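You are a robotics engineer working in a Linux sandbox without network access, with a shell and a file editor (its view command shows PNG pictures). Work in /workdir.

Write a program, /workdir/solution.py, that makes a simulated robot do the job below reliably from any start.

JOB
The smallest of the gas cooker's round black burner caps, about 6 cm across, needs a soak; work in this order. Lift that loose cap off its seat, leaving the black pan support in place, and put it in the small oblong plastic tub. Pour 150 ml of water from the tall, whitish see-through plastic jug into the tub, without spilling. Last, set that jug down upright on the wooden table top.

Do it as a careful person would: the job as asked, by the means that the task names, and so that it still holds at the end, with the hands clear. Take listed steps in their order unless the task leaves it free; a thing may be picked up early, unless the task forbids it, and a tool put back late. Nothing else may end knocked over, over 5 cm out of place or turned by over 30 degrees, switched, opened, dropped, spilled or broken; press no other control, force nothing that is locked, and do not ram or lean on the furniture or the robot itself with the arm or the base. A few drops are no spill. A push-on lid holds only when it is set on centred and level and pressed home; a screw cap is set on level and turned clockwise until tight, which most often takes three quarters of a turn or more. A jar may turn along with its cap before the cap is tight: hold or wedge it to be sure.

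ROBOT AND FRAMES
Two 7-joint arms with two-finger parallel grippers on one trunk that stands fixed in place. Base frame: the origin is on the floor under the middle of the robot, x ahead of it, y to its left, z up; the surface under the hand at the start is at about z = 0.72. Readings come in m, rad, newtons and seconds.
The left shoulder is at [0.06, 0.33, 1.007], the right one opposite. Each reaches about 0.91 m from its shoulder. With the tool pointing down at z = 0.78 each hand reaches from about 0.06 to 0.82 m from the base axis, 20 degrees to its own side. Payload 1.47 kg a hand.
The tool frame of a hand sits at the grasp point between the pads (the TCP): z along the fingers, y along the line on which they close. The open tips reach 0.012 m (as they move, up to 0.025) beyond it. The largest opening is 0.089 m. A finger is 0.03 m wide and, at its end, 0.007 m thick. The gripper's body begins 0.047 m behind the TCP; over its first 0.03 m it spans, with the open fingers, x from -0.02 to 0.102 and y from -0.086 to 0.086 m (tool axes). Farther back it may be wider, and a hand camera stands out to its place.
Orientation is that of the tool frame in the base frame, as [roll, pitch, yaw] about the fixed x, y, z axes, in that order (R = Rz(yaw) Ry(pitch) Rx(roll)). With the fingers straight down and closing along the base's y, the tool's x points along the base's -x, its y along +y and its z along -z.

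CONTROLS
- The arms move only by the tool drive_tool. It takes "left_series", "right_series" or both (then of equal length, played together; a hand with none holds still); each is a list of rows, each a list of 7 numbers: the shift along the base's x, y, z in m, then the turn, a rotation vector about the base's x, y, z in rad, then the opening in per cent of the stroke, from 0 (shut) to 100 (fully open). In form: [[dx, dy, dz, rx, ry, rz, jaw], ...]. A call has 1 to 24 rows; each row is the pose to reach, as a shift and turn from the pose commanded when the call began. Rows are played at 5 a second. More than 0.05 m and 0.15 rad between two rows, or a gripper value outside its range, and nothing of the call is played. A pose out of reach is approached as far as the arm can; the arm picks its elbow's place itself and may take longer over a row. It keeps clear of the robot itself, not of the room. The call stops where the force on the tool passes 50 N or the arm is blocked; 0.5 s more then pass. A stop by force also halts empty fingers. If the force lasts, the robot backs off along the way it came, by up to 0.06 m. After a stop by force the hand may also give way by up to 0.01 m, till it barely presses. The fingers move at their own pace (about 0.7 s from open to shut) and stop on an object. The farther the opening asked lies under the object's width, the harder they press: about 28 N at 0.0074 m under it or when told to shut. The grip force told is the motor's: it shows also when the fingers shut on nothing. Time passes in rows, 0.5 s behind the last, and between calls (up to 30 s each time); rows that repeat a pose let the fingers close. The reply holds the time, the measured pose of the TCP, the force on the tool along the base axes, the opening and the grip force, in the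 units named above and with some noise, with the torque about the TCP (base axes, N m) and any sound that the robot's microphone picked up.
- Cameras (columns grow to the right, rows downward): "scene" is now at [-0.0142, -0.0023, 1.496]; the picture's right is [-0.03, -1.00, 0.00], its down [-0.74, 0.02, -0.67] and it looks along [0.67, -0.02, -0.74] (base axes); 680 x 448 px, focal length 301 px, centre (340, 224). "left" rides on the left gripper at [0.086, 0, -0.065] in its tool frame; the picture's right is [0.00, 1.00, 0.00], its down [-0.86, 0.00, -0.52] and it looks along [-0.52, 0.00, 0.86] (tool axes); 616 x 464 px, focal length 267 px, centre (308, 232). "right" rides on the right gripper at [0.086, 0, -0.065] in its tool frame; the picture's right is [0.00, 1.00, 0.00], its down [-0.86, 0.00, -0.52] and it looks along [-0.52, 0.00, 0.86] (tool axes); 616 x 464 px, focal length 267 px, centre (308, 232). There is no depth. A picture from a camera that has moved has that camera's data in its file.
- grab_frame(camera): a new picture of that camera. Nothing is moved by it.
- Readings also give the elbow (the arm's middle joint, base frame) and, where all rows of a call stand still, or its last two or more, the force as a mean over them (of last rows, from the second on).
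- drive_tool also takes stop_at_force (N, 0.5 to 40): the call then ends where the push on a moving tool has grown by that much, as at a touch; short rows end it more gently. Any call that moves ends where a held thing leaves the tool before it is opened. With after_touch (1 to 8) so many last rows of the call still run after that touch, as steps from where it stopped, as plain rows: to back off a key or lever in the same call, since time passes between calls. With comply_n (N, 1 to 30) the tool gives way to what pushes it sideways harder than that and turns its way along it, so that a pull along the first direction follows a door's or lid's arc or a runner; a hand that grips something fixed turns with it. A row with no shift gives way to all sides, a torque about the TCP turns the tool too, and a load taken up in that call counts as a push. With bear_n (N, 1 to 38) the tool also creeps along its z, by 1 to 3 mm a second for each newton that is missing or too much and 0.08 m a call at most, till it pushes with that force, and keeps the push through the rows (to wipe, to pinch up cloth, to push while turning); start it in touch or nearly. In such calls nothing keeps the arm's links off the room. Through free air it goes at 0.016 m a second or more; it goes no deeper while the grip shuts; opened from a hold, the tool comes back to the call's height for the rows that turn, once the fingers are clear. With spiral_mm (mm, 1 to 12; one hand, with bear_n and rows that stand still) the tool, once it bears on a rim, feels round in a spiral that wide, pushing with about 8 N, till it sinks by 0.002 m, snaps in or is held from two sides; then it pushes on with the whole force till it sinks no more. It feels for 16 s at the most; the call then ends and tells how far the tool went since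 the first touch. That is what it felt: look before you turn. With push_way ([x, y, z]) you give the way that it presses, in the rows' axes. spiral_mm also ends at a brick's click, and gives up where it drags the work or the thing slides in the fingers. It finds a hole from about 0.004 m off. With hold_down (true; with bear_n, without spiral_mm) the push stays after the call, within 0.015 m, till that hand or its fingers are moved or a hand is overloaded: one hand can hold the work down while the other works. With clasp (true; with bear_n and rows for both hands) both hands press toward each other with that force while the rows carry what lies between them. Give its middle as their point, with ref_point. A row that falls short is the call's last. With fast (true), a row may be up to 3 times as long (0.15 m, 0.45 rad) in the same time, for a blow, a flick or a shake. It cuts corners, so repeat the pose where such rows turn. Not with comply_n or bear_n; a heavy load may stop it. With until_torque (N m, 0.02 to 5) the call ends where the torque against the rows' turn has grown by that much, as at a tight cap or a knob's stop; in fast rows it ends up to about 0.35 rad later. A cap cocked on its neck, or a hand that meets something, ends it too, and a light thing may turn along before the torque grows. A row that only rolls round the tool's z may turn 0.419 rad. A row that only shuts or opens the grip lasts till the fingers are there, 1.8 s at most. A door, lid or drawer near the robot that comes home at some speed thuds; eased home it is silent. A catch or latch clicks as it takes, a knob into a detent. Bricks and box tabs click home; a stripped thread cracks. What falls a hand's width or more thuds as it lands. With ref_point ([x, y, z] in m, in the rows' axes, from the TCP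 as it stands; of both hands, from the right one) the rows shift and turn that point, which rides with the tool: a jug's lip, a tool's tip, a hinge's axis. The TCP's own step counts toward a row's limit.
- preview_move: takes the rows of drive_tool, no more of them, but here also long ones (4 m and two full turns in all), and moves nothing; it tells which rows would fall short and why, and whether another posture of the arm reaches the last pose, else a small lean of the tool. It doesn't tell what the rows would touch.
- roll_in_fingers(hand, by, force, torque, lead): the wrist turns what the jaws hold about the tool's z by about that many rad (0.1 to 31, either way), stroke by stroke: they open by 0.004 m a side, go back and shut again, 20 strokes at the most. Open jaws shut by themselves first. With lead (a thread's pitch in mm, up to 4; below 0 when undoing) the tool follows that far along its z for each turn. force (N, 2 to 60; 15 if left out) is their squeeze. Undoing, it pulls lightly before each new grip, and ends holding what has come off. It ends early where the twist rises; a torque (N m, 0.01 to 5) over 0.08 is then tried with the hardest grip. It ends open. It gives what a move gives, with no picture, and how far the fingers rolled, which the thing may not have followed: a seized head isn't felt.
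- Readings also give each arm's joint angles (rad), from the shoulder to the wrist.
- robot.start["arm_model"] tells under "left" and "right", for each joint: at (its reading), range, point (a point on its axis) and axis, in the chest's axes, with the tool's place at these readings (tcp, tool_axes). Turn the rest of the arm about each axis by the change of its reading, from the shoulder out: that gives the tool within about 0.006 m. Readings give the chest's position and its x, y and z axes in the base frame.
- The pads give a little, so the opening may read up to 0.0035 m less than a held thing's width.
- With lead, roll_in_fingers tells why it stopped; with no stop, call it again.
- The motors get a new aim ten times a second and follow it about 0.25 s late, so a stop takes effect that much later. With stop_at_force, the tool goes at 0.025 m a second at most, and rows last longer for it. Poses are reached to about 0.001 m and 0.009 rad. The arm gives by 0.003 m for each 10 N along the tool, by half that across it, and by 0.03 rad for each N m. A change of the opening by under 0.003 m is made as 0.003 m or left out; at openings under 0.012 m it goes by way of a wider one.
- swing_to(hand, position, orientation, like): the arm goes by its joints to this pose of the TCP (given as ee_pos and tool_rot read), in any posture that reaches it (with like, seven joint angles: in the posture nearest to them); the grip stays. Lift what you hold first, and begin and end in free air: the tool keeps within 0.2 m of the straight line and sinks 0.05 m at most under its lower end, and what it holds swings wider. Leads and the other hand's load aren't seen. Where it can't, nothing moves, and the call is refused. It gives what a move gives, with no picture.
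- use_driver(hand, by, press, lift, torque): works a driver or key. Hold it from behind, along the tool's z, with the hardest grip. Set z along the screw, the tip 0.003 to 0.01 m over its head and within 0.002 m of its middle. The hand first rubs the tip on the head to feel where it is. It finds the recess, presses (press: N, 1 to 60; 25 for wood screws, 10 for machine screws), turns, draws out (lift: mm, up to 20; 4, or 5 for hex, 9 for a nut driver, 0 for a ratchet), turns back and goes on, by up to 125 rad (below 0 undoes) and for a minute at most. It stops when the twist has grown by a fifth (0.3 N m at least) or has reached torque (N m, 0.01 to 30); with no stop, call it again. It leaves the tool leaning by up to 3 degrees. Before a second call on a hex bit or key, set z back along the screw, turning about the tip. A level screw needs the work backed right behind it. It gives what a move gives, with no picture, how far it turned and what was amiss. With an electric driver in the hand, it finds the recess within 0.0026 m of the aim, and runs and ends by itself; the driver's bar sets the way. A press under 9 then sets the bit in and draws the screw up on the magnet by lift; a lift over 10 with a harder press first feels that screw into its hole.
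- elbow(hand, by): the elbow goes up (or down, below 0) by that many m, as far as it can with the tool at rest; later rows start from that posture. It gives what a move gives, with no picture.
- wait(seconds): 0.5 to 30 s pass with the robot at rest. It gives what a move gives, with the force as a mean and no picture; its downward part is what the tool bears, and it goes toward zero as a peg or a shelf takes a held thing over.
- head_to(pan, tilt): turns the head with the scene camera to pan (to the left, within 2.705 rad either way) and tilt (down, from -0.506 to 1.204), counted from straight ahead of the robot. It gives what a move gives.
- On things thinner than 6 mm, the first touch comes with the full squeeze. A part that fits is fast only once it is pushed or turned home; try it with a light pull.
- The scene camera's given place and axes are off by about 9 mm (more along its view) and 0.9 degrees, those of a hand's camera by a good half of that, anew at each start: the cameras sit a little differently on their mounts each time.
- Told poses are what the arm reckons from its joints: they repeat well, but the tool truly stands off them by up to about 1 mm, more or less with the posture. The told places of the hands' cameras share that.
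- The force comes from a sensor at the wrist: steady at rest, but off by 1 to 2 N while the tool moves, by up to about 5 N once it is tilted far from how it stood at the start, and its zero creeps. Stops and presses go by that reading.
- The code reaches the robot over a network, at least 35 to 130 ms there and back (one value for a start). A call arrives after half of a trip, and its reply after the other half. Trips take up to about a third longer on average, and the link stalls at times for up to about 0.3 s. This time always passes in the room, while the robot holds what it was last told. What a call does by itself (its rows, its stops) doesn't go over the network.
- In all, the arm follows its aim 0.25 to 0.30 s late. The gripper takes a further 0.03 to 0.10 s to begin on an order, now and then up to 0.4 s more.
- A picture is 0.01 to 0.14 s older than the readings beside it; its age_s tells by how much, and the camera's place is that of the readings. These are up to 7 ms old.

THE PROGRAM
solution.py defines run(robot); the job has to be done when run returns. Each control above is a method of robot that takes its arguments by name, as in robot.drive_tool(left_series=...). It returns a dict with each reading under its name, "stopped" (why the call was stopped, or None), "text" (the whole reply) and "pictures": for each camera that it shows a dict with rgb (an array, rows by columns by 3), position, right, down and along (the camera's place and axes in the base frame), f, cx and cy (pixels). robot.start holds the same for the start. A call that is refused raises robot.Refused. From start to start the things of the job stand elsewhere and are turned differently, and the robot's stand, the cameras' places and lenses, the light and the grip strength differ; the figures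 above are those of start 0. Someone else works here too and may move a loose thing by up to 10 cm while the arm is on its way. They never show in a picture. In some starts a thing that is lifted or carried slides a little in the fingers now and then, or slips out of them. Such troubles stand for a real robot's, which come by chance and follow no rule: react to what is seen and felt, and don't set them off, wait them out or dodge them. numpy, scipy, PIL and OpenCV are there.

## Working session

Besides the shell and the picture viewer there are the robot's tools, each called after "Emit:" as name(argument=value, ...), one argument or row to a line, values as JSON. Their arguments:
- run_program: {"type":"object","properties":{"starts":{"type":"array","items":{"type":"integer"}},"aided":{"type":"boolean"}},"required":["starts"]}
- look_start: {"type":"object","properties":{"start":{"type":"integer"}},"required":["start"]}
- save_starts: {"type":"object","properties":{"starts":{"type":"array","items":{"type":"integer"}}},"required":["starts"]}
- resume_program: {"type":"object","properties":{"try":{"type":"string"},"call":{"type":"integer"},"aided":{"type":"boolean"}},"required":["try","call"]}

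Start 0 reads:
clock: 0.0
left_ee_pos: [0.376, 0.11, 1.0973]
left_tool_rot: [3.142, 0.0, 3.141]
left_contact_force: [0.0, 0.0, 0.0]
left_torque: [0.0, 0.0, 0.0]
left_opening: 0.0889
left_finger_force: 0.2
left_joint angles: [0.876, -0.321, -0.22, 1.984, -0.07, 1.471, -2.468]
left_elbow: [0.0411, 0.371, 1.3009]
right_ee_pos: [0.363, -0.1455, 1.1621]
right_tool_rot: [3.138, -0.002, -3.142]
right_contact_force: [0.0, 0.0, 0.0]
right_torque: [0.0, 0.0, 0.0]
right_opening: 0.0889
right_finger_force: 0.1
right_joint angles: [1.065, -0.401, -0.379, 1.838, -0.141, 1.677, -2.443]
right_elbow: [0.0431, -0.4, 1.296]
chest position: [-0.0001, -0.0001, 1.007]
chest axes: [[1.0, -0.0004, 0.0], [0.0004, 1.0, 0.0], [0.0, 0.0, 1.0]]
head pan, tilt: [-0.026, 0.831]
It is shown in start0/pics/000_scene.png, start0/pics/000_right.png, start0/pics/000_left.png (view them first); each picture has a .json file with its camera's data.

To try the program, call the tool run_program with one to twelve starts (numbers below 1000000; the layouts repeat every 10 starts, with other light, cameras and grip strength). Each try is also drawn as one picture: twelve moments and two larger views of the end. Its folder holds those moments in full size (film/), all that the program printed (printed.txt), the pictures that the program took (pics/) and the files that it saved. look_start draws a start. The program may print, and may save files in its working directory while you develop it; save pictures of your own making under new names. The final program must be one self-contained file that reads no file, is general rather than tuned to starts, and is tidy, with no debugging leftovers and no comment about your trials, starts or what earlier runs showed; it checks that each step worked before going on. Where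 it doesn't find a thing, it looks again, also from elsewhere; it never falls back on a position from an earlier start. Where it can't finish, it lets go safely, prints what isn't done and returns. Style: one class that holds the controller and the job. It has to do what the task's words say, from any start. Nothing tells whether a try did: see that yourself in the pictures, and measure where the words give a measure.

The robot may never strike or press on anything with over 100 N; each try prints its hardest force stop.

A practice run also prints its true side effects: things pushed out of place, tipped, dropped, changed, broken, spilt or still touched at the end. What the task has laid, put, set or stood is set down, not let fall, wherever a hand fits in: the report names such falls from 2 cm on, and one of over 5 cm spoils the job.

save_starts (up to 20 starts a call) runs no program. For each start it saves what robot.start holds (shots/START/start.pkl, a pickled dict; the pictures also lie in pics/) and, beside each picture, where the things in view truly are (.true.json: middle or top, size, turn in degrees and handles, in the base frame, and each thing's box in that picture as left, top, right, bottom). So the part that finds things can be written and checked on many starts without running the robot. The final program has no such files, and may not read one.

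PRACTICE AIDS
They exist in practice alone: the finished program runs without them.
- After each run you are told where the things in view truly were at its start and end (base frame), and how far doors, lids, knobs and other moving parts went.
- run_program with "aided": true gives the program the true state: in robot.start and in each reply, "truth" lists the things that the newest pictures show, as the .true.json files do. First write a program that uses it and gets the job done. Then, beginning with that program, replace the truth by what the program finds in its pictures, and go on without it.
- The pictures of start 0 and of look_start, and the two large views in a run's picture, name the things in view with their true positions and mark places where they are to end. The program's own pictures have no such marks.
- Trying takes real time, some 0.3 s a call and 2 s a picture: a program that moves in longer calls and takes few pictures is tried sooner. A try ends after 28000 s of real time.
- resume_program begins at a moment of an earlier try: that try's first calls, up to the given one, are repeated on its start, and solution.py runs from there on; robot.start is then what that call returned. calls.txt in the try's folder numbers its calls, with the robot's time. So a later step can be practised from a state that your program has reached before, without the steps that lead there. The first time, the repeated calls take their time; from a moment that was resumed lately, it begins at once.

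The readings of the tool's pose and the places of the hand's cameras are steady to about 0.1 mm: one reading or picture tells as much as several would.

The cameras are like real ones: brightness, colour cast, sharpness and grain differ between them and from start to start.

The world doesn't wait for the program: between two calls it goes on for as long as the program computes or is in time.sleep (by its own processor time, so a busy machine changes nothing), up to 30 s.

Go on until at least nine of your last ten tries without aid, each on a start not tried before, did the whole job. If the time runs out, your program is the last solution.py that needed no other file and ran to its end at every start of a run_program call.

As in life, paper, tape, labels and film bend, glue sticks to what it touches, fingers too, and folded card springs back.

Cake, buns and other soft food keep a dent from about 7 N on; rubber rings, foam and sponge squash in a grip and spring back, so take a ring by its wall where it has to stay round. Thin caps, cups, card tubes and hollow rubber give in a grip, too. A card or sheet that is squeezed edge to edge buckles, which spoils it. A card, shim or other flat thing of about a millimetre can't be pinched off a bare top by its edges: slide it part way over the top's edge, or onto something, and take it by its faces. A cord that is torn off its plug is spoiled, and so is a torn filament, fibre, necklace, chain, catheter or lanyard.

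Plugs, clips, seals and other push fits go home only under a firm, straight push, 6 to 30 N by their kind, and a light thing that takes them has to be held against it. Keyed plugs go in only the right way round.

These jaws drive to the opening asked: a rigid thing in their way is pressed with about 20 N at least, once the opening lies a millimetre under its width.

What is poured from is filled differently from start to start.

```bash
cd /workdir; ls -laR . | head -50; cat start0/pics/*.json; nproc; python3 -c "import cv2, scipy, numpy; print(cv2.__version__, scipy.__version__, numpy.__version__)"
```

```text
.:
total 16
drwxr-xr-x  4 agent agent 4096 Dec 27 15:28 .
drwxr-xr-x 22 root  root  4096 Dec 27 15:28 ..
drwxr-xr-x  2 agent agent 4096 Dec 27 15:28 pics
drwxr-xr-x  3 agent agent 4096 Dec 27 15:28 start0

./pics:
total 8
drwxr-xr-x 2 agent agent 4096 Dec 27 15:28 .
drwxr-xr-x 4 agent agent 4096 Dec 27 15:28 ..

./start0:
total 12
drwxr-xr-x 3 agent agent 4096 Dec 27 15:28 .
drwxr-xr-x 4 agent agent 4096 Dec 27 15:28 ..
drwxr-xr-x 2 agent agent 4096 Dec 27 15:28 pics

./start0/pics:
total 1328
drwxr-xr-x 2 agent agent   4096 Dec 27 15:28 .
drwxr-xr-x 3 agent agent   4096 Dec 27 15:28 ..
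-rw-r--r-- 1 agent agent    195 Jan  1  1970 000_left.json
-rw-r--r-- 1 agent agent 433488 Jan  1  1970 000_left.png
-rw-r--r-- 1 agent agent    195 Jan  1  1970 000_right.json
-rw-r--r-- 1 agent agent 442409 Jan  1  1970 000_right.png
-rw-r--r-- 1 agent agent    198 Jan  1  1970 000_scene.json
-rw-r--r-- 1 agent agent 454847 Jan  1  1970 000_scene.png
{"position": [0.2884, 0.1101, 1.1608], "right": [0.0006, 1.0, 0.0005], "down": [0.8564, -0.0007, 0.5164], "along": [0.5164, 0.0002, -0.8564], "f": 266.7, "cx": 308.0, "cy": 232.0, "age_s": 0.041}{"position": [0.2766, -0.1449, 1.2254], "right": [-0.0001, 1.0, 0.0041], "down": [0.8574, -0.002, 0.5146], "along": [0.5146, 0.0036, -0.8574], "f": 266.7, "cx": 308.0, "cy": 232.0, "age_s": 0.04}{"position": [-0.0142, -0.0023, 1.496], "right": [-0.0272, -0.9996, 0.0], "down": [-0.7378, 0.02, -0.6747], "along": [0.6745, -0.0183, -0.7381], "f": 301.0, "cx": 340.0, "cy": 224.0, "age_s": 0.022}2
4.12.0 1.16.1 2.3.5
```

View /workdir/start0/pics/000_scene.png

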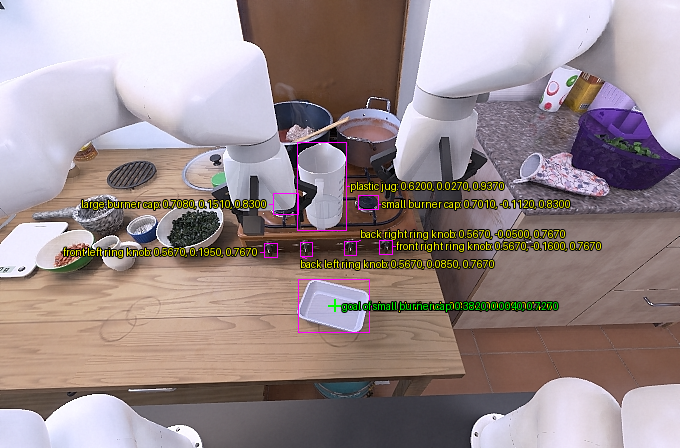

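View /workdir/start0/pics/000_left.png

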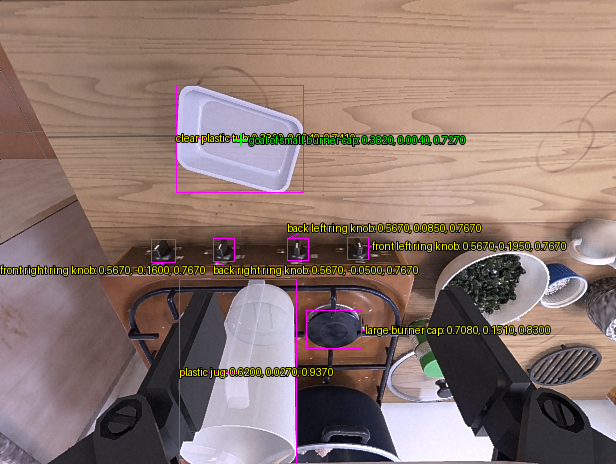

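View /workdir/start0/pics/000_right.png

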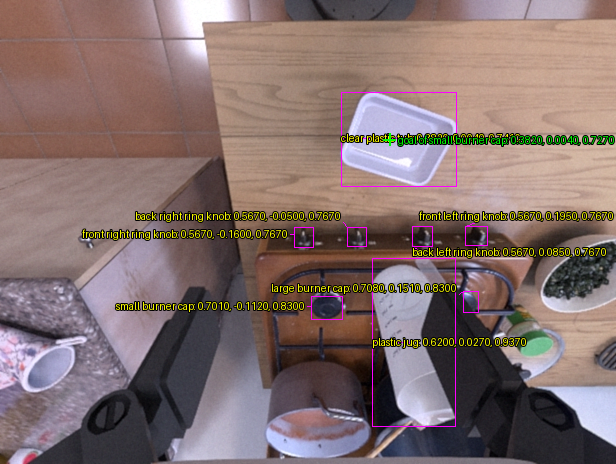

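Emit:
save_starts(
  starts=[0,1,2,3,4,5,6,7,8,9,10,11,12,13,14,15,16,17,18,19],
)

```text
shots/0: start.pkl, pics/000_scene.true.json, pics/000_right.true.json, pics/000_left.true.json
shots/1: start.pkl, pics/000_scene.true.json, pics/000_right.true.json, pics/000_left.true.json
shots/2: start.pkl, pics/000_scene.true.json, pics/000_right.true.json, pics/000_left.true.json
shots/3: start.pkl, pics/000_scene.true.json, pics/000_right.true.json, pics/000_left.true.json
shots/4: start.pkl, pics/000_scene.true.json, pics/000_right.true.json, pics/000_left.true.json
shots/5: start.pkl, pics/000_scene.true.json, pics/000_right.true.json, pics/000_left.true.json
shots/6: start.pkl, pics/000_scene.true.json, pics/000_right.true.json, pics/000_left.true.json
shots/7: start.pkl, pics/000_scene.true.json, pics/000_right.true.json, pics/000_left.true.json
shots/8: start.pkl, pics/000_scene.true.json, pics/000_right.true.json, pics/000_left.true.json
shots/9: start.pkl, pics/000_scene.true.json, pics/000_right.true.json, pics/000_left.true.json
shots/10: start.pkl, pics/000_scene.true.json, pics/000_right.true.json, pics/000_left.true.json
shots/11: start.pkl, pics/000_scene.true.json, pics/000_right.true.json, pics/000_left.true.json
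shots/12: start.pkl, pics/000_scene.true.json, pics/000_right.true.json, pics/000_left.true.json
shots/13: start.pkl, pics/000_scene.true.json, pics/000_right.true.json, pics/000_left.true.json
shots/14: start.pkl, pics/000_scene.true.json, pics/000_right.true.json, pics/000_left.true.json
shots/15: start.pkl, pics/000_scene.true.json, pics/000_right.true.json, pics/000_left.true.json
shots/16: start.pkl, pics/000_scene.true.json, pics/000_right.true.json, pics/000_left.true.json
shots/17: start.pkl, pics/000_scene.true.json, pics/000_right.true.json, pics/000_left.true.json
shots/18: start.pkl, pics/000_scene.true.json, pics/000_right.true.json, pics/000_left.true.json
shots/19: start.pkl, pics/000_scene.true.json, pics/000_right.true.json, pics/000_left.true.json
```

```bash
cd /workdir; ls -la shots/0 shots/0/pics; cat shots/0/pics/*.true.json; python3 -c "
import pickle
s=pickle.load(open('shots/0/start.pkl','rb'))
for k,v in s.items():
    if k=='pictures':
        for c,p in v.items(): print(c,{a:(b if a!='rgb' else b.shape) for a,b in p.items()})
    else: print(k,':',v)
"
```

```text
shots/0:
total 2584
drwxr-xr-x  3 agent agent    4096 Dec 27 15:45 .
drwxr-xr-x 22 agent agent    4096 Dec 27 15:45 ..
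drwxr-xr-x  2 agent agent    4096 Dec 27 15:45 pics
-rw-r--r--  1 agent agent 2633589 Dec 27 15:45 start.pkl

shots/0/pics:
total 1344
drwxr-xr-x 2 agent agent   4096 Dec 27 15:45 .
drwxr-xr-x 3 agent agent   4096 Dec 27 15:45 ..
-rw-r--r-- 1 agent agent    195 Jan  1  1970 000_left.json
-rw-r--r-- 1 agent agent 435546 Jan  1  1970 000_left.png
-rw-r--r-- 1 agent agent   1689 Jan  1  1970 000_left.true.json
-rw-r--r-- 1 agent agent    195 Jan  1  1970 000_right.json
-rw-r--r-- 1 agent agent 447712 Jan  1  1970 000_right.png
-rw-r--r-- 1 agent agent   1718 Jan  1  1970 000_right.true.json
-rw-r--r-- 1 agent agent    198 Jan  1  1970 000_scene.json
-rw-r--r-- 1 agent agent 451464 Jan  1  1970 000_scene.png
-rw-r--r-- 1 agent agent   1719 Jan  1  1970 000_scene.true.json
{"time_s": 0.0, "things": [{"name": "small burner cap", "centre": [0.701, -0.112, 0.83], "size": [0.064, 0.064, 0.011], "yaw": 180.0, "tilt": 0, "foot_top_z": [0.825, 0.836]}, {"name": "clear plastic tub", "centre": [0.382, 0.004, 0.741], "size": [0.112, 0.166, 0.042], "yaw": 163.0, "tilt": 0, "foot_top_z": [0.72, 0.762], "box": [176, 85, 303, 192]}, {"name": "plastic jug", "centre": [0.62, 0.027, 0.937], "size": [0.192, 0.124, 0.212], "yaw": -4.0, "tilt": 0, "foot_top_z": [0.831, 1.043], "box": [179, 279, 296, 464]}, {"name": "back left ring knob", "centre": [0.567, 0.085, 0.767], "handles": [[0.559, 0.085, 0.767]], "moves": "turns", "axis": [-1.0, 0.0, 0.0], "pivot": [0.578, 0.085, 0.767], "now": 0.0, "shut_open": [0.0, 160.0], "box": [287, 238, 308, 260]}, {"name": "front left ring knob", "centre": [0.567, 0.195, 0.767], "handles": [[0.559, 0.195, 0.767]], "moves": "turns", "axis": [-1.0, 0.0, 0.0], "pivot": [0.578, 0.195, 0.767], "now": 0.0, "shut_open": [0.0, 160.0], "box": [347, 237, 368, 259]}, {"name":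 "back right ring knob", "centre": [0.567, -0.05, 0.767], "handles": [[0.559, -0.05, 0.767]], "moves": "turns", "axis": [-1.0, 0.0, 0.0], "pivot": [0.578, -0.05, 0.767], "now": 0.0, "shut_open": [0.0, 160.0], "box": [213, 238, 234, 261]}, {"name": "large burner cap", "centre": [0.708, 0.151, 0.83], "size": [0.104, 0.104, 0.011], "yaw": 180.0, "tilt": 0, "foot_top_z": [0.825, 0.836], "box": [306, 310, 361, 348]}, {"name": "front right ring knob", "centre": [0.567, -0.16, 0.767], "handles": [[0.559, -0.16, 0.767]], "moves": "turns", "axis": [-1.0, 0.0, 0.0], "pivot": [0.578, -0.16, 0.767], "now": 0.0, "shut_open": [0.0, 160.0], "box": [151, 239, 175, 262]}]}{"time_s": 0.0, "things": [{"name": "small burner cap", "centre": [0.701, -0.112, 0.83], "size": [0.064, 0.064, 0.011], "yaw": 180.0, "tilt": 0, "foot_top_z": [0.825, 0.836], "box": [311, 296, 342, 319]}, {"name": "clear plastic tub", "centre": [0.382, 0.004, 0.741], "size": [0.112, 0.166, 0.042], "yaw": 163.0, "tilt": 0, "foot_top_z": [0.72, 0.762], "box": [341, 92, 456, 186]}, {"name": "plastic jug", "centre": [0.62, 0.027, 0.937], "size": [0.192, 0.124, 0.212], "yaw": -4.0, "tilt": 0, "foot_top_z": [0.831, 1.043], "box": [372, 258, 455, 426]}, {"name": "back left ring knob", "centre": [0.567, 0.085, 0.767], "handles": [[0.559, 0.085, 0.767]], "moves": "turns", "axis": [-1.0, 0.0, 0.0], "pivot": [0.578, 0.085, 0.767], "now": 0.0, "shut_open": [0.0, 160.0], "box": [412, 226, 432, 246]}, {"name": "front left ring knob", "centre": [0.567, 0.195, 0.767], "handles": [[0.559, 0.195, 0.767]], "moves": "turns", "axis": [-1.0, 0.0, 0.0], "pivot": [0.578, 0.195, 0.767], "now": 0.0, "shut_open": [0.0, 160.0], "box": [465, 226, 487, 245]}, {"name": "back right ring knob", "centre": [0.567, -0.05, 0.767], "handles": [[0.559, -0.05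, 0.767]], "moves": "turns", "axis": [-1.0, 0.0, 0.0], "pivot": [0.578, -0.05, 0.767], "now": 0.0, "shut_open": [0.0, 160.0], "box": [347, 227, 366, 246]}, {"name": "large burner cap", "centre": [0.708, 0.151, 0.83], "size": [0.104, 0.104, 0.011], "yaw": 180.0, "tilt": 0, "foot_top_z": [0.825, 0.836], "box": [463, 291, 478, 312]}, {"name": "front right ring knob", "centre": [0.567, -0.16, 0.767], "handles": [[0.559, -0.16, 0.767]], "moves": "turns", "axis": [-1.0, 0.0, 0.0], "pivot": [0.578, -0.16, 0.767], "now": 0.0, "shut_open": [0.0, 160.0], "box": [294, 227, 313, 247]}]}{"time_s": 0.0, "things": [{"name": "small burner cap", "centre": [0.701, -0.112, 0.83], "size": [0.064, 0.064, 0.011], "yaw": 180.0, "tilt": 0, "foot_top_z": [0.825, 0.836], "box": [358, 195, 378, 209]}, {"name": "clear plastic tub", "centre": [0.382, 0.004, 0.741], "size": [0.112, 0.166, 0.042], "yaw": 163.0, "tilt": 0, "foot_top_z": [0.72, 0.762], "box": [298, 279, 369, 332]}, {"name": "plastic jug", "centre": [0.62, 0.027, 0.937], "size": [0.192, 0.124, 0.212], "yaw": -4.0, "tilt": 0, "foot_top_z": [0.831, 1.043], "box": [297, 142, 346, 230]}, {"name": "back left ring knob", "centre": [0.567, 0.085, 0.767], "handles": [[0.559, 0.085, 0.767]], "moves": "turns", "axis": [-1.0, 0.0, 0.0], "pivot": [0.578, 0.085, 0.767], "now": 0.0, "shut_open": [0.0, 160.0], "box": [300, 242, 312, 256]}, {"name": "front left ring knob", "centre": [0.567, 0.195, 0.767], "handles": [[0.559, 0.195, 0.767]], "moves": "turns", "axis": [-1.0, 0.0, 0.0], "pivot": [0.578, 0.195, 0.767], "now": 0.0, "shut_open": [0.0, 160.0], "box": [264, 243, 277, 257]}, {"name": "back right ring knob", "centre": [0.567, -0.05, 0.767], "handles": [[0.559, -0.05, 0.767]], "moves": "turns", "axis": [-1.0, 0.0, 0.0], "pivot": [0.578, -0.05, 0.767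], "now": 0.0, "shut_open": [0.0, 160.0], "box": [344, 241, 356, 255]}, {"name": "large burner cap", "centre": [0.708, 0.151, 0.83], "size": [0.104, 0.104, 0.011], "yaw": 180.0, "tilt": 0, "foot_top_z": [0.825, 0.836], "box": [273, 193, 298, 214]}, {"name": "front right ring knob", "centre": [0.567, -0.16, 0.767], "handles": [[0.559, -0.16, 0.767]], "moves": "turns", "axis": [-1.0, 0.0, 0.0], "pivot": [0.578, -0.16, 0.767], "now": 0.0, "shut_open": [0.0, 160.0], "box": [379, 240, 392, 254]}]}stopped : None
text : clock: 0.0
left_ee_pos: [0.376, 0.11, 1.0973]
left_tool_rot: [3.142, 0.0, 3.141]
left_contact_force: [0.0, 0.0, 0.0]
left_torque: [0.0, 0.0, 0.0]
left_opening: 0.0889
left_finger_force: 0.2
left_joint angles: [0.876, -0.321, -0.22, 1.984, -0.07, 1.471, -2.468]
left_elbow: [0.0411, 0.371, 1.3009]
right_ee_pos: [0.363, -0.1455, 1.1621]
right_tool_rot: [3.138, -0.002, -3.142]
right_contact_force: [0.0, 0.0, 0.0]
right_torque: [0.0, 0.0, 0.0]
right_opening: 0.0889
right_finger_force: 0.1
right_joint angles: [1.065, -0.401, -0.379, 1.838, -0.141, 1.677, -2.443]
right_elbow: [0.0431, -0.4, 1.296]
chest position: [-0.0001, -0.0001, 1.007]
chest axes: [[1.0, -0.0004, 0.0], [0.0004, 1.0, 0.0], [0.0, 0.0, 1.0]]
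head pan, tilt: [-0.026, 0.831]
clock : 0.0
left_ee_pos : [0.376, 0.11, 1.0973]
left_tool_rot : [3.142, 0.0, 3.141]
left_contact_force : [0.0, 0.0, 0.0]
left_torque : [0.0, 0.0, 0.0]
left_opening : 0.0889
left_finger_force : 0.2
left_joint angles : [0.876, -0.321, -0.22, 1.984, -0.07, 1.471, -2.468]
left_elbow : [0.0411, 0.371, 1.3009]
right_ee_pos : [0.363, -0.1455, 1.1621]
right_tool_rot : [3.138, -0.002, -3.142]
right_contact_force : [0.0, 0.0, 0.0]
right_torque : [0.0, 0.0, 0.0]
right_opening : 0.0889
right_finger_force : 0.1
right_joint angles : [1.065, -0.401, -0.379, 1.838, -0.141, 1.677, -2.443]
right_elbow : [0.0431, -0.4, 1.296]
chest position : [-0.0001, -0.0001, 1.007]
chest axes : [[1.0, -0.0004, 0.0], [0.0004, 1.0, 0.0], [0.0, 0.0, 1.0]]
head pan, tilt : [-0.026, 0.831]
scene {'position': array([-0.0142, -0.0023,  1.496 ]), 'right': array([-0.0272, -0.9996,  0.    ]), 'down': array([-0.7378,  0.02  , -0.6747]), 'along': array([ 0.6745, -0.0183, -0.7381]), 'f': 301.0, 'cx': 340.0, 'cy': 224.0, 'age_s': 0.022, 'rgb': (448, 680, 3)}
right {'position': array([ 0.2766, -0.1449,  1.2254]), 'right': array([-1.0e-04,  1.0e+00,  4.1e-03]), 'down': array([ 0.8574, -0.002 ,  0.5146]), 'along': array([ 0.5146,  0.0036, -0.8574]), 'f': 266.7, 'cx': 308.0, 'cy': 232.0, 'age_s': 0.04, 'rgb': (464, 616, 3)}
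left {'position': array([0.2884, 0.1101, 1.1608]), 'right': array([6.e-04, 1.e+00, 5.e-04]), 'down': array([ 8.564e-01, -7.000e-04,  5.164e-01]), 'along': array([ 5.164e-01,  2.000e-04, -8.564e-01]), 'f': 266.7, 'cx': 308.0, 'cy': 232.0, 'age_s': 0.041, 'rgb': (464, 616, 3)}
arm_model : {'left': {'at': [0.87703, -0.32079, -0.22078, 1.98426, -0.06946, 1.47079, -2.46772], 'range': [[-3.05433, 3.05433], [-2.02458, 2.05949], [-3.05433, 3.05433], [-0.05236, 3.15905], [-3.05433, 3.05433], [-1.65806, 3.10669], [-3.05433, 3.05433]], 'point': [[0.06, 0.33, 0.0], [0.06, 0.33, 0.0], [0.0009, 0.401, 0.278], [0.0408, 0.371, 0.2942], [0.3164, 0.1577, 0.337], [0.3164, 0.1577, 0.337], [0.3759, 0.1102, 0.2401]], 'axis': [[0.0, 0.0, -1.0], [0.7688, 0.6395, 0.0], [0.2017, -0.2425, -0.949], [0.6173, 0.7837, -0.069], [-0.7774, 0.6211, 0.0995], [0.6242, 0.7813, 0.0001], [-0.0003, 0.0001, 1.0]], 'slides': [False, False, False, False, False, False, False], 'tcp': [0.3759, 0.1102, 0.0903], 'tool_axes': [[-1.0, 0.0002, -0.0003], [0.0002, 1.0, -0.0001], [0.0003, -0.0001, -1.0]]}, 'right': {'at': [1.065, -0.4009, -0.37856, 1.83783, -0.1419, 1.67656, -2.44329], 'range': [[-3.05433, 3.05433], [-2.02458, 2.05949], [-3.05433, 3.05433], [-0.05236, 3.15905], [-3.05433, 3.05433], [-1.65806, 3.10669], [-3.05433, 3.05433]], 'point': [[0.06, -0.33, 0.0], [0.06, -0.33, 0.0], [0.0046, -0.43, 0.2698], [0.0434, -0.4001, 0.2888], [0.3052, -0.1951, 0.4016], [0.3052, -0.1951, 0.4016], [0.3632, -0.1459, 0.3047]], 'axis': [[0.0, 0.0, 1.0], [-0.8748, 0.4845, 0.0], [-0.189, -0.3413, 0.9207], [-0.6479, 0.7479, 0.1442], [0.7616, 0.6392, 0.1067], [-0.6431, 0.7657, 0.0036], [-0.0015, 0.0035, -1.0]], 'slides': [False, False, False, False, False, False, False], 'tcp': [0.363, -0.1453, 0.1549], 'tool_axes': [[-1.0, -0.0003, 0.0015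], [-0.0002, 1.0, 0.0035], [-0.0015, 0.0035, -1.0]]}}
```

```bash
cd /workdir; mkdir -p dev; cat > dev/summ.py <<'E'
import pickle, json, numpy as np, cv2
for i in range(20):
    s=pickle.load(open(f'shots/{i}/start.pkl','rb'))
    th={}
    for c in ['scene','left','right']:
        for t in json.load(open(f'shots/{i}/pics/000_{c}.true.json'))['things']: th[t['name']]=t
    print(i,'L',s['left_ee_pos'],'R',s['right_ee_pos'],'chest',s['chest position'],s['head pan, tilt'], 'f',[round(p['f']) for p in s['pictures'].values()])
    for n in ['small burner cap','large burner cap','clear plastic tub','plastic jug','front left ring knob','front right ring knob']:
        if n in th: t=th[n]; print('    ',n,t['centre'],t.get('size'),t.get('yaw'),t.get('foot_top_z'),t.get('axis'))
    print('   others',[n for n in th if 'knob' not in n and n not in ['small burner cap','large burner cap','clear plastic tub','plastic jug']])
for part in range(2):
  ims=[cv2.imread(f'shots/{i}/pics/000_scene.png') for i in range(part*6,part*6+6)]
  cv2.imwrite(f'dev/m{part}.png',np.vstack([np.hstack(ims[k:k+2]) for k in (0,2,4)]))
E
python3 dev/summ.py
```

```text
0 L [0.376, 0.11, 1.0973] R [0.363, -0.1455, 1.1621] chest [-0.0001, -0.0001, 1.007] [-0.026, 0.831] f [301, 267, 267]
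     small burner cap [0.701, -0.112, 0.83] [0.064, 0.064, 0.011] 180.0 [0.825, 0.836] None
     large burner cap [0.708, 0.151, 0.83] [0.104, 0.104, 0.011] 180.0 [0.825, 0.836] None
     clear plastic tub [0.382, 0.004, 0.741] [0.112, 0.166, 0.042] 163.0 [0.72, 0.762] None
     plastic jug [0.62, 0.027, 0.937] [0.192, 0.124, 0.212] -4.0 [0.831, 1.043] None
     front left ring knob [0.567, 0.195, 0.767] None None None [-1.0, 0.0, 0.0]
     front right ring knob [0.567, -0.16, 0.767] None None None [-1.0, 0.0, 0.0]
   others []
1 L [0.3638, 0.1457, 1.096] R [0.372, -0.1231, 1.152] chest [-0.0, 0.0001, 1.0071] [-0.209, 1.016] f [300, 267, 267]
     small burner cap [0.701, -0.062, 0.83] [0.064, 0.064, 0.011] 180.0 [0.825, 0.836] None
     large burner cap [0.708, 0.201, 0.83] [0.104, 0.104, 0.011] 180.0 [0.825, 0.836] None
     clear plastic tub [0.285, 0.04, 0.741] [0.112, 0.166, 0.042] -142.0 [0.72, 0.762] None
     plastic jug [0.62, 0.077, 0.937] [0.192, 0.124, 0.212] -4.0 [0.831, 1.043] None
     front left ring knob [0.567, 0.245, 0.767] None None None [-1.0, 0.0, 0.0]
     front right ring knob [0.567, -0.11, 0.767] None None None [-1.0, 0.0, 0.0]
   others []
2 L [0.3395, 0.381, 1.129] R [0.4624, 0.0186, 1.1016] chest [0.0001, -0.0001, 1.0071] [0.403, 0.908] f [320, 267, 267]
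     small burner cap [0.701, -0.012, 0.83] [0.064, 0.064, 0.011] 180.0 [0.825, 0.836] None
     large burner cap [0.708, 0.251, 0.83] [0.104, 0.104, 0.011] 180.0 [0.825, 0.836] None
     clear plastic tub [0.447, 0.44, 0.741] [0.112, 0.166, 0.042] -34.0 [0.72, 0.762] None
     plastic jug [0.62, 0.127, 0.937] [0.192, 0.124, 0.212] -4.0 [0.831, 1.043] None
     front left ring knob [0.567, 0.295, 0.767] None None None [-1.0, 0.0, 0.0]
     front right ring knob [0.567, -0.06, 0.767] None None None [-1.0, 0.0, 0.0]
   others []
3 L [0.3555, 0.1647, 1.1476] R [0.3756, -0.1108, 1.1418] chest [0.0001, 0.0001, 1.0071] [-0.127, 0.974] f [313, 267, 267]
     small burner cap [0.701, -0.062, 0.83] [0.064, 0.064, 0.011] 180.0 [0.825, 0.836] None
     clear plastic tub [0.366, 0.089, 0.741] [0.112, 0.166, 0.042] -56.0 [0.72, 0.762] None
     plastic jug [0.62, 0.077, 0.937] [0.192, 0.124, 0.212] -4.0 [0.831, 1.043] None
     front left ring knob [0.567, 0.245, 0.767] None None None [-1.0, 0.0, 0.0]
     front right ring knob [0.567, -0.11, 0.767] None None None [-1.0, 0.0, 0.0]
   others []
4 L [0.3779, 0.2668, 1.1403] R [0.3989, -0.5433, 1.0667] chest [-0.0, -0.0, 1.007] [-0.12, 0.829] f [292, 267, 267]
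     small burner cap [0.701, -0.062, 0.83] [0.064, 0.064, 0.011] 180.0 [0.825, 0.836] None
     clear plastic tub [0.468, 0.169, 0.741] [0.112, 0.166, 0.042] 161.0 [0.72, 0.762] None
     plastic jug [0.62, 0.077, 0.937] [0.192, 0.124, 0.212] -4.0 [0.831, 1.043] None
     front left ring knob [0.567, 0.245, 0.767] None None None [-1.0, 0.0, 0.0]
   others ['oven mitt', 'purple basin']
5 L [0.3788, 0.0995, 1.0778] R [0.3217, -0.2235, 1.1713] chest [-0.0, 0.0001, 1.007] [-0.176, 0.874] f [262, 267, 267]
     small burner cap [0.701, -0.062, 0.83] [0.064, 0.064, 0.011] 180.0 [0.825, 0.836] None
     large burner cap [0.708, 0.201, 0.83] [0.104, 0.104, 0.011] 180.0 [0.825, 0.836] None
     clear plastic tub [0.273, -0.133, 0.741] [0.112, 0.166, 0.042] -26.0 [0.72, 0.762] None
     plastic jug [0.62, 0.077, 0.937] [0.192, 0.124, 0.212] -4.0 [0.831, 1.043] None
     front left ring knob [0.567, 0.245, 0.767] None None None [-1.0, 0.0, 0.0]
     front right ring knob [0.567, -0.11, 0.767] None None None [-1.0, 0.0, 0.0]
   others []
6 L [0.4035, 0.2263, 1.1686] R [0.3595, -0.1553, 1.1136] chest [0.0001, 0.0001, 1.007] [-0.25, 0.791] f [339, 267, 267]
     small burner cap [0.751, -0.062, 0.83] [0.064, 0.064, 0.011] 180.0 [0.825, 0.836] None
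     clear plastic tub [0.494, 0.083, 0.741] [0.112, 0.166, 0.042] 45.0 [0.72, 0.762] None
     plastic jug [0.67, 0.077, 0.937] [0.192, 0.124, 0.212] -4.0 [0.831, 1.043] None
     front right ring knob [0.617, -0.11, 0.767] None None None [-1.0, 0.0, 0.0]
   others []
7 L [0.3576, 0.1609, 1.1007] R [0.3603, -0.152, 1.1696] chest [-0.0, -0.0, 1.007] [0.0, 0.962] f [285, 267, 267]
     small burner cap [0.701, -0.112, 0.83] [0.064, 0.064, 0.011] 180.0 [0.825, 0.836] None
     large burner cap [0.708, 0.151, 0.83] [0.104, 0.104, 0.011] 180.0 [0.825, 0.836] None
     clear plastic tub [0.477, 0.024, 0.741] [0.112, 0.166, 0.042] -122.0 [0.72, 0.762] None
     plastic jug [0.62, 0.027, 0.937] [0.192, 0.124, 0.212] -4.0 [0.831, 1.043] None
     front left ring knob [0.567, 0.195, 0.767] None None None [-1.0, 0.0, 0.0]
   others []
8 L [0.4346, 0.1573, 1.073] R [0.3361, -0.2003, 1.1163] chest [-0.0001, 0.0, 1.0069] [-0.084, 0.946] f [273, 267, 267]
     small burner cap [0.701, -0.062, 0.83] [0.064, 0.064, 0.011] 180.0 [0.825, 0.836] None
     large burner cap [0.708, 0.201, 0.83] [0.104, 0.104, 0.011] 180.0 [0.825, 0.836] None
     clear plastic tub [0.378, -0.048, 0.741] [0.112, 0.166, 0.042] 116.0 [0.72, 0.762] None
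     plastic jug [0.62, 0.077, 0.937] [0.192, 0.124, 0.212] -4.0 [0.831, 1.043] None
     front left ring knob [0.567, 0.245, 0.767] None None None [-1.0, 0.0, 0.0]
     front right ring knob [0.567, -0.11, 0.767] None None None [-1.0, 0.0, 0.0]
   others []
9 L [0.3719, 0.1238, 1.0947] R [0.355, -0.165, 1.1075] chest [0.0001, 0.0001, 1.0069] [0.126, 0.826] f [279, 267, 267]
     small burner cap [0.701, -0.112, 0.83] [0.064, 0.064, 0.011] 180.0 [0.825, 0.836] None
     large burner cap [0.708, 0.151, 0.83] [0.104, 0.104, 0.011] 180.0 [0.825, 0.836] None
     clear plastic tub [0.493, 0.039, 0.741] [0.112, 0.166, 0.042] 177.0 [0.72, 0.762] None
     plastic jug [0.62, 0.027, 0.937] [0.192, 0.124, 0.212] -4.0 [0.831, 1.043] None
     front left ring knob [0.567, 0.195, 0.767] None None None [-1.0, 0.0, 0.0]
     front right ring knob [0.567, -0.16, 0.767] None None None [-1.0, 0.0, 0.0]
   others []
10 L [0.3693, 0.1302, 1.1214] R [0.3571, -0.1612, 1.1323] chest [-0.0001, -0.0001, 1.0071] [-0.246, 0.871] f [318, 267, 267]
     small burner cap [0.701, -0.112, 0.83] [0.064, 0.064, 0.011] 180.0 [0.825, 0.836] None
     large burner cap [0.708, 0.151, 0.83] [0.104, 0.104, 0.011] 180.0 [0.825, 0.836] None
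     clear plastic tub [0.382, 0.004, 0.741] [0.112, 0.166, 0.042] 163.0 [0.72, 0.762] None
     plastic jug [0.62, 0.027, 0.937] [0.192, 0.124, 0.212] -4.0 [0.831, 1.043] None
     front left ring knob [0.567, 0.195, 0.767] None None None [-1.0, 0.0, 0.0]
     front right ring knob [0.567, -0.16, 0.767] None None None [-1.0, 0.0, 0.0]
   others []
11 L [0.4042, 0.2268, 1.0749] R [0.3702, -0.1254, 1.0997] chest [0.0001, 0.0001, 1.007] [-0.113, 0.916] f [284, 267, 267]
     small burner cap [0.701, -0.062, 0.83] [0.064, 0.064, 0.011] 180.0 [0.825, 0.836] None
     large burner cap [0.708, 0.201, 0.83] [0.104, 0.104, 0.011] 180.0 [0.825, 0.836] None
     clear plastic tub [0.285, 0.04, 0.741] [0.112, 0.166, 0.042] -142.0 [0.72, 0.762] None
     plastic jug [0.62, 0.077, 0.937] [0.192, 0.124, 0.212] -4.0 [0.831, 1.043] None
     front left ring knob [0.567, 0.245, 0.767] None None None [-1.0, 0.0, 0.0]
     front right ring knob [0.567, -0.11, 0.767] None None None [-1.0, 0.0, 0.0]
   others []
12 L [0.3616, 0.5287, 1.1571] R [0.3441, -0.4045, 1.1686] chest [-0.0002, 0.0001, 1.0068] [0.091, 0.96] f [313, 267, 267]
     small burner cap [0.701, -0.012, 0.83] [0.064, 0.064, 0.011] 180.0 [0.825, 0.836] None
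     clear plastic tub [0.447, 0.44, 0.741] [0.112, 0.166, 0.042] -34.0 [0.72, 0.762] None
     plastic jug [0.62, 0.127, 0.937] [0.192, 0.124, 0.212] -4.0 [0.831, 1.043] None
   others ['work table', 'oven mitt']
13 L [0.3501, 0.1766, 1.1732] R [0.3658, -0.1385, 1.1492] chest [-0.0, -0.0001, 1.007] [0.293, 0.96] f [273, 267, 267]
     small burner cap [0.701, -0.062, 0.83] [0.064, 0.064, 0.011] 180.0 [0.825, 0.836] None
     clear plastic tub [0.366, 0.089, 0.741] [0.112, 0.166, 0.042] -56.0 [0.72, 0.762] None
     plastic jug [0.62, 0.077, 0.937] [0.192, 0.124, 0.212] -4.0 [0.831, 1.043] None
     front right ring knob [0.567, -0.11, 0.767] None None None [-1.0, 0.0, 0.0]
   others []
14 L [0.3926, 0.2452, 1.1112] R [0.3797, -0.096, 1.1714] chest [0.0, -0.0001, 1.007] [0.131, 0.869] f [321, 267, 267]
     small burner cap [0.701, -0.062, 0.83] [0.064, 0.064, 0.011] 180.0 [0.825, 0.836] None
     large burner cap [0.708, 0.201, 0.83] [0.104, 0.104, 0.011] 180.0 [0.825, 0.836] None
     clear plastic tub [0.468, 0.169, 0.741] [0.112, 0.166, 0.042] 161.0 [0.72, 0.762] None
     plastic jug [0.62, 0.077, 0.937] [0.192, 0.124, 0.212] -4.0 [0.831, 1.043] None
     front left ring knob [0.567, 0.245, 0.767] None None None [-1.0, 0.0, 0.0]
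     front right ring knob [0.567, -0.11, 0.767] None None None [-1.0, 0.0, 0.0]
   others []
15 L [0.3871, 0.059, 1.1177] R [0.3283, -0.2135, 1.1469] chest [-0.0002, 0.0, 1.0069] [0.0, 0.953] f [298, 267, 267]
     small burner cap [0.701, -0.062, 0.83] [0.064, 0.064, 0.011] 180.0 [0.825, 0.836] None
     clear plastic tub [0.273, -0.133, 0.741] [0.112, 0.166, 0.042] -26.0 [0.72, 0.762] None
     plastic jug [0.62, 0.077, 0.937] [0.192, 0.124, 0.212] -4.0 [0.831, 1.043] None
     front left ring knob [0.567, 0.245, 0.767] None None None [-1.0, 0.0, 0.0]
     front right ring knob [0.567, -0.11, 0.767] None None None [-1.0, 0.0, 0.0]
   others []
16 L [0.3419, 0.1909, 1.1655] R [0.3706, -0.1257, 1.1257] chest [0.0, -0.0001, 1.0072] [0.143, 0.923] f [292, 267, 267]
     small burner cap [0.751, -0.062, 0.83] [0.064, 0.064, 0.011] 180.0 [0.825, 0.836] None
     clear plastic tub [0.494, 0.083, 0.741] [0.112, 0.166, 0.042] 45.0 [0.72, 0.762] None
     plastic jug [0.67, 0.077, 0.937] [0.192, 0.124, 0.212] -4.0 [0.831, 1.043] None
     front right ring knob [0.617, -0.11, 0.767] None None None [-1.0, 0.0, 0.0]
   others []
17 L [0.3625, 0.1486, 1.1649] R [0.3565, -0.1621, 1.1029] chest [-0.0, -0.0001, 1.007] [0.049, 0.826] f [297, 267, 267]
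     small burner cap [0.701, -0.112, 0.83] [0.064, 0.064, 0.011] 180.0 [0.825, 0.836] None
     clear plastic tub [0.477, 0.024, 0.741] [0.112, 0.166, 0.042] -122.0 [0.72, 0.762] None
     plastic jug [0.62, 0.027, 0.937] [0.192, 0.124, 0.212] -4.0 [0.831, 1.043] None
     front right ring knob [0.567, -0.16, 0.767] None None None [-1.0, 0.0, 0.0]
   others []
18 L [0.3774, 0.1051, 1.1469] R [0.3417, -0.1911, 1.1431] chest [0.0001, -0.0001, 1.0071] [-0.037, 0.824] f [280, 267, 267]
     small burner cap [0.701, -0.062, 0.83] [0.064, 0.064, 0.011] 180.0 [0.825, 0.836] None
     clear plastic tub [0.378, -0.048, 0.741] [0.112, 0.166, 0.042] 116.0 [0.72, 0.762] None
     plastic jug [0.62, 0.077, 0.937] [0.192, 0.124, 0.212] -4.0 [0.831, 1.043] None
     front left ring knob [0.567, 0.245, 0.767] None None None [-1.0, 0.0, 0.0]
     front right ring knob [0.567, -0.11, 0.767] None None None [-1.0, 0.0, 0.0]
   others []
19 L [0.4217, 0.1909, 1.0681] R [0.3703, -0.1295, 1.1489] chest [-0.0, -0.0001, 1.007] [-0.234, 0.756] f [266, 267, 267]
     small burner cap [0.701, -0.112, 0.83] [0.064, 0.064, 0.011] 180.0 [0.825, 0.836] None
     large burner cap [0.708, 0.151, 0.83] [0.104, 0.104, 0.011] 180.0 [0.825, 0.836] None
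     clear plastic tub [0.493, 0.039, 0.741] [0.112, 0.166, 0.042] 177.0 [0.72, 0.762] None
     plastic jug [0.62, 0.027, 0.937] [0.192, 0.124, 0.212] -4.0 [0.831, 1.043] None
     front left ring knob [0.567, 0.195, 0.767] None None None [-1.0, 0.0, 0.0]
     front right ring knob [0.567, -0.16, 0.767] None None None [-1.0, 0.0, 0.0]
   others []
```

View /workdir/dev/m0.png

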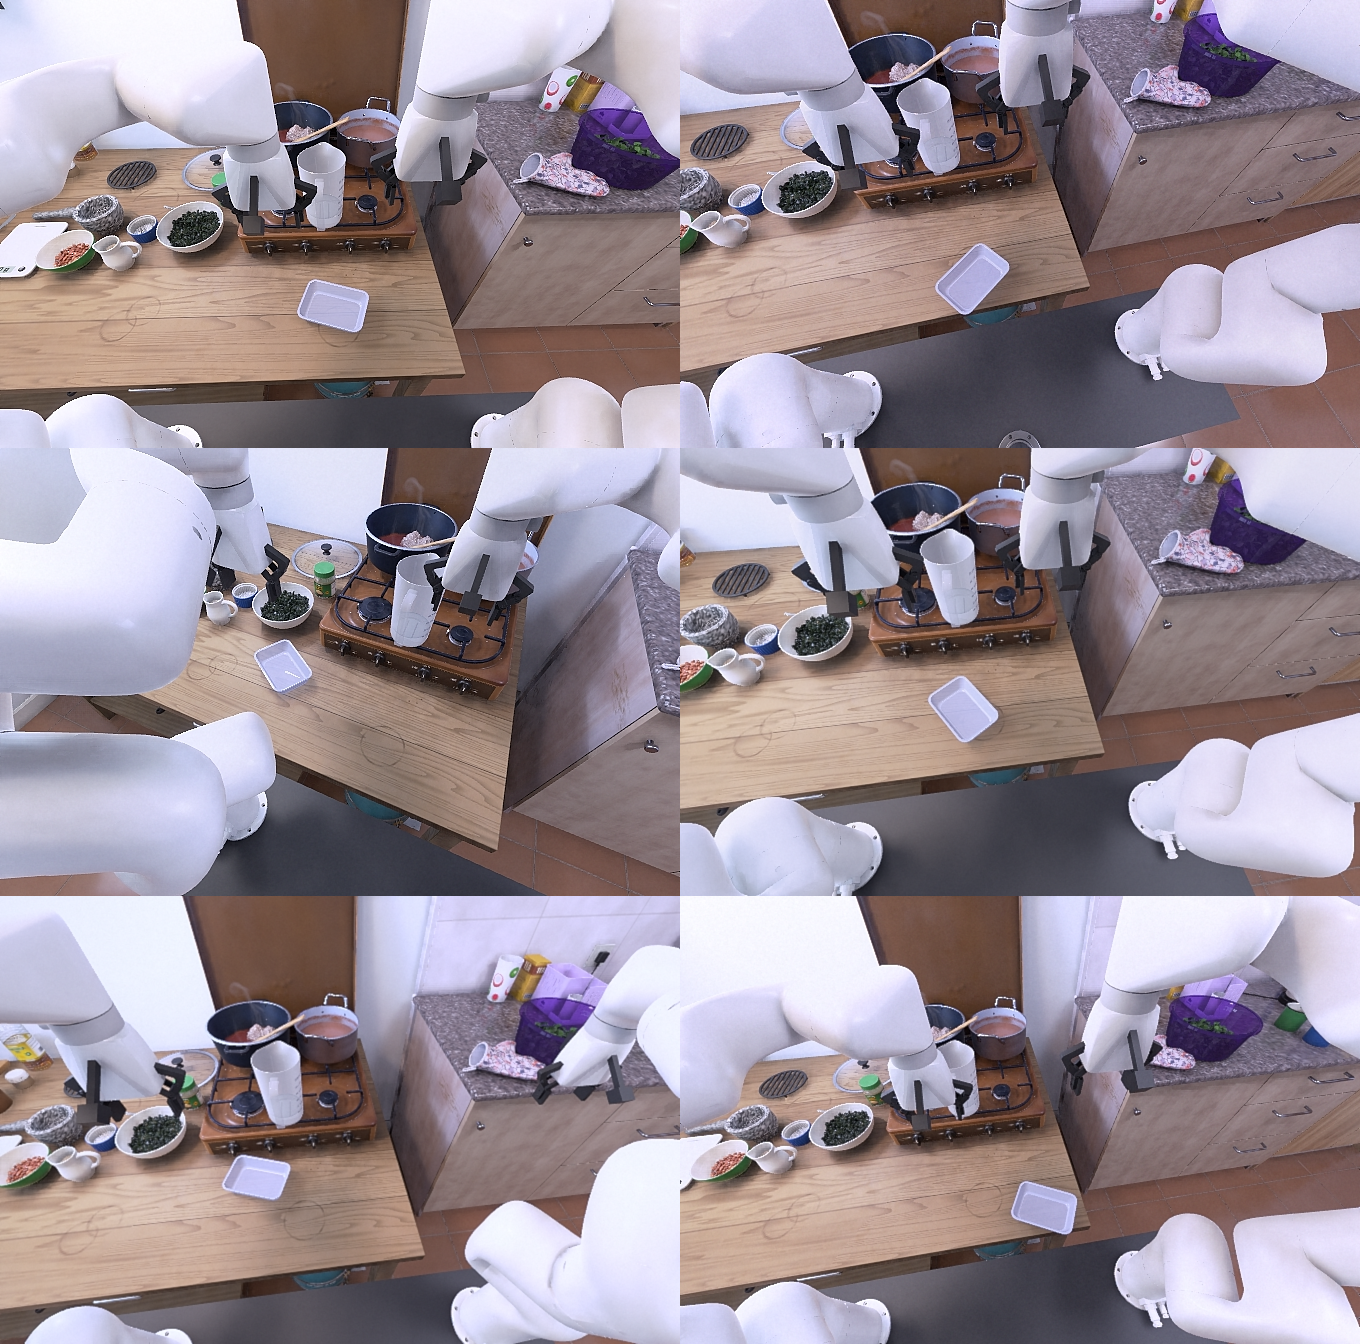

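View /workdir/dev/m1.png

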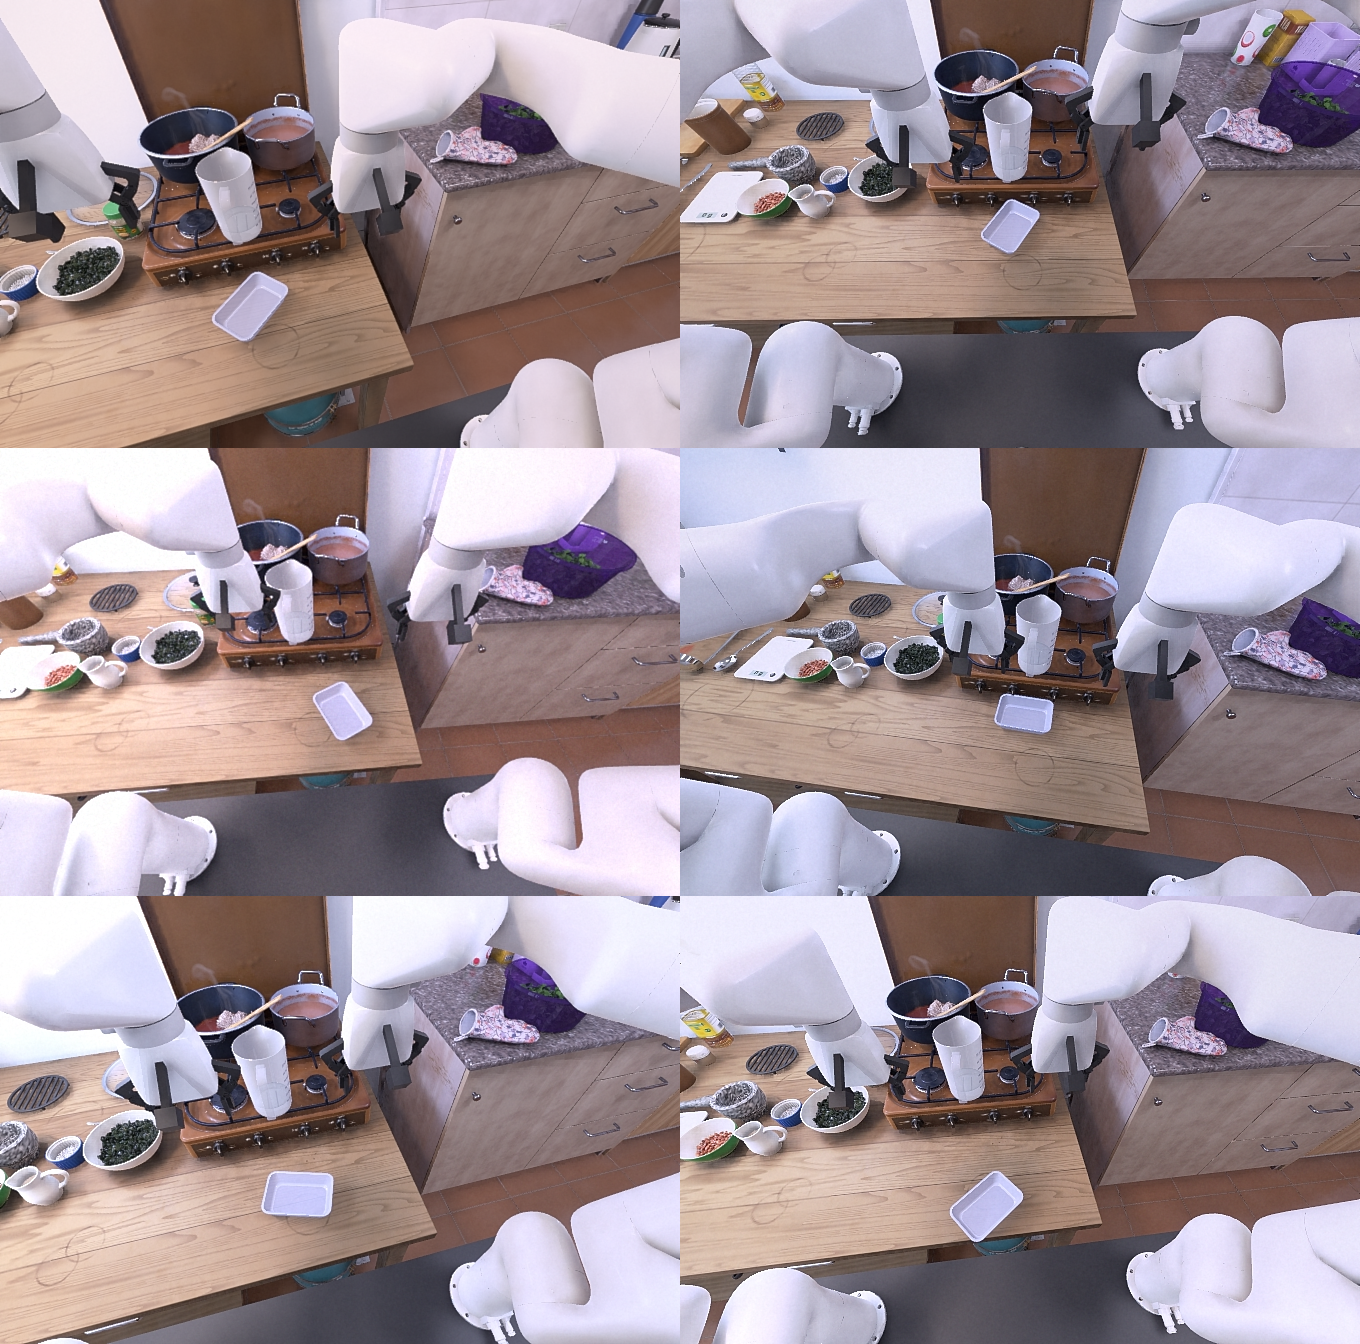

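```bash
cd /workdir; cat > dev/crop.py <<'E'
import sys, cv2
# crop.py out scale file x0 y0 x1 y1 [file x0 y0 x1 y1 ...]
import numpy as np
out=sys.argv[1]; sc=float(sys.argv[2]); a=sys.argv[3:]
ims=[]
while a:
    f=a[0]; x0,y0,x1,y1=map(int,a[1:5]); a=a[5:]
    im=cv2.imread(f)[y0:y1,x0:x1]
    ims.append(cv2.resize(im,None,fx=sc,fy=sc,interpolation=cv2.INTER_CUBIC))
H=max(i.shape[0] for i in ims)
cv2.imwrite(out,np.hstack([cv2.copyMakeBorder(i,0,H-i.shape[0],0,4,cv2.BORDER_CONSTANT) for i in ims]))
E
python3 dev/crop.py dev/c.png 5 shots/6/pics/000_scene.png 140 110 340 290 shots/2/pics/000_scene.png 370 90 460 220
python3 - <<'E'
import cv2,numpy as np
ims=[cv2.imread(f'/workdir/shots/{i}/pics/000_{c}.png') for i,c in [(2,'right'),(5,'left'),(8,'left'),(6,'right'),(9,'left'),(1,'right')]]
cv2.imwrite('/workdir/dev/m2.png',np.vstack([np.hstack(ims[k:k+2]) for k in (0,2,4)]))
E
```

```text
(no output)
```

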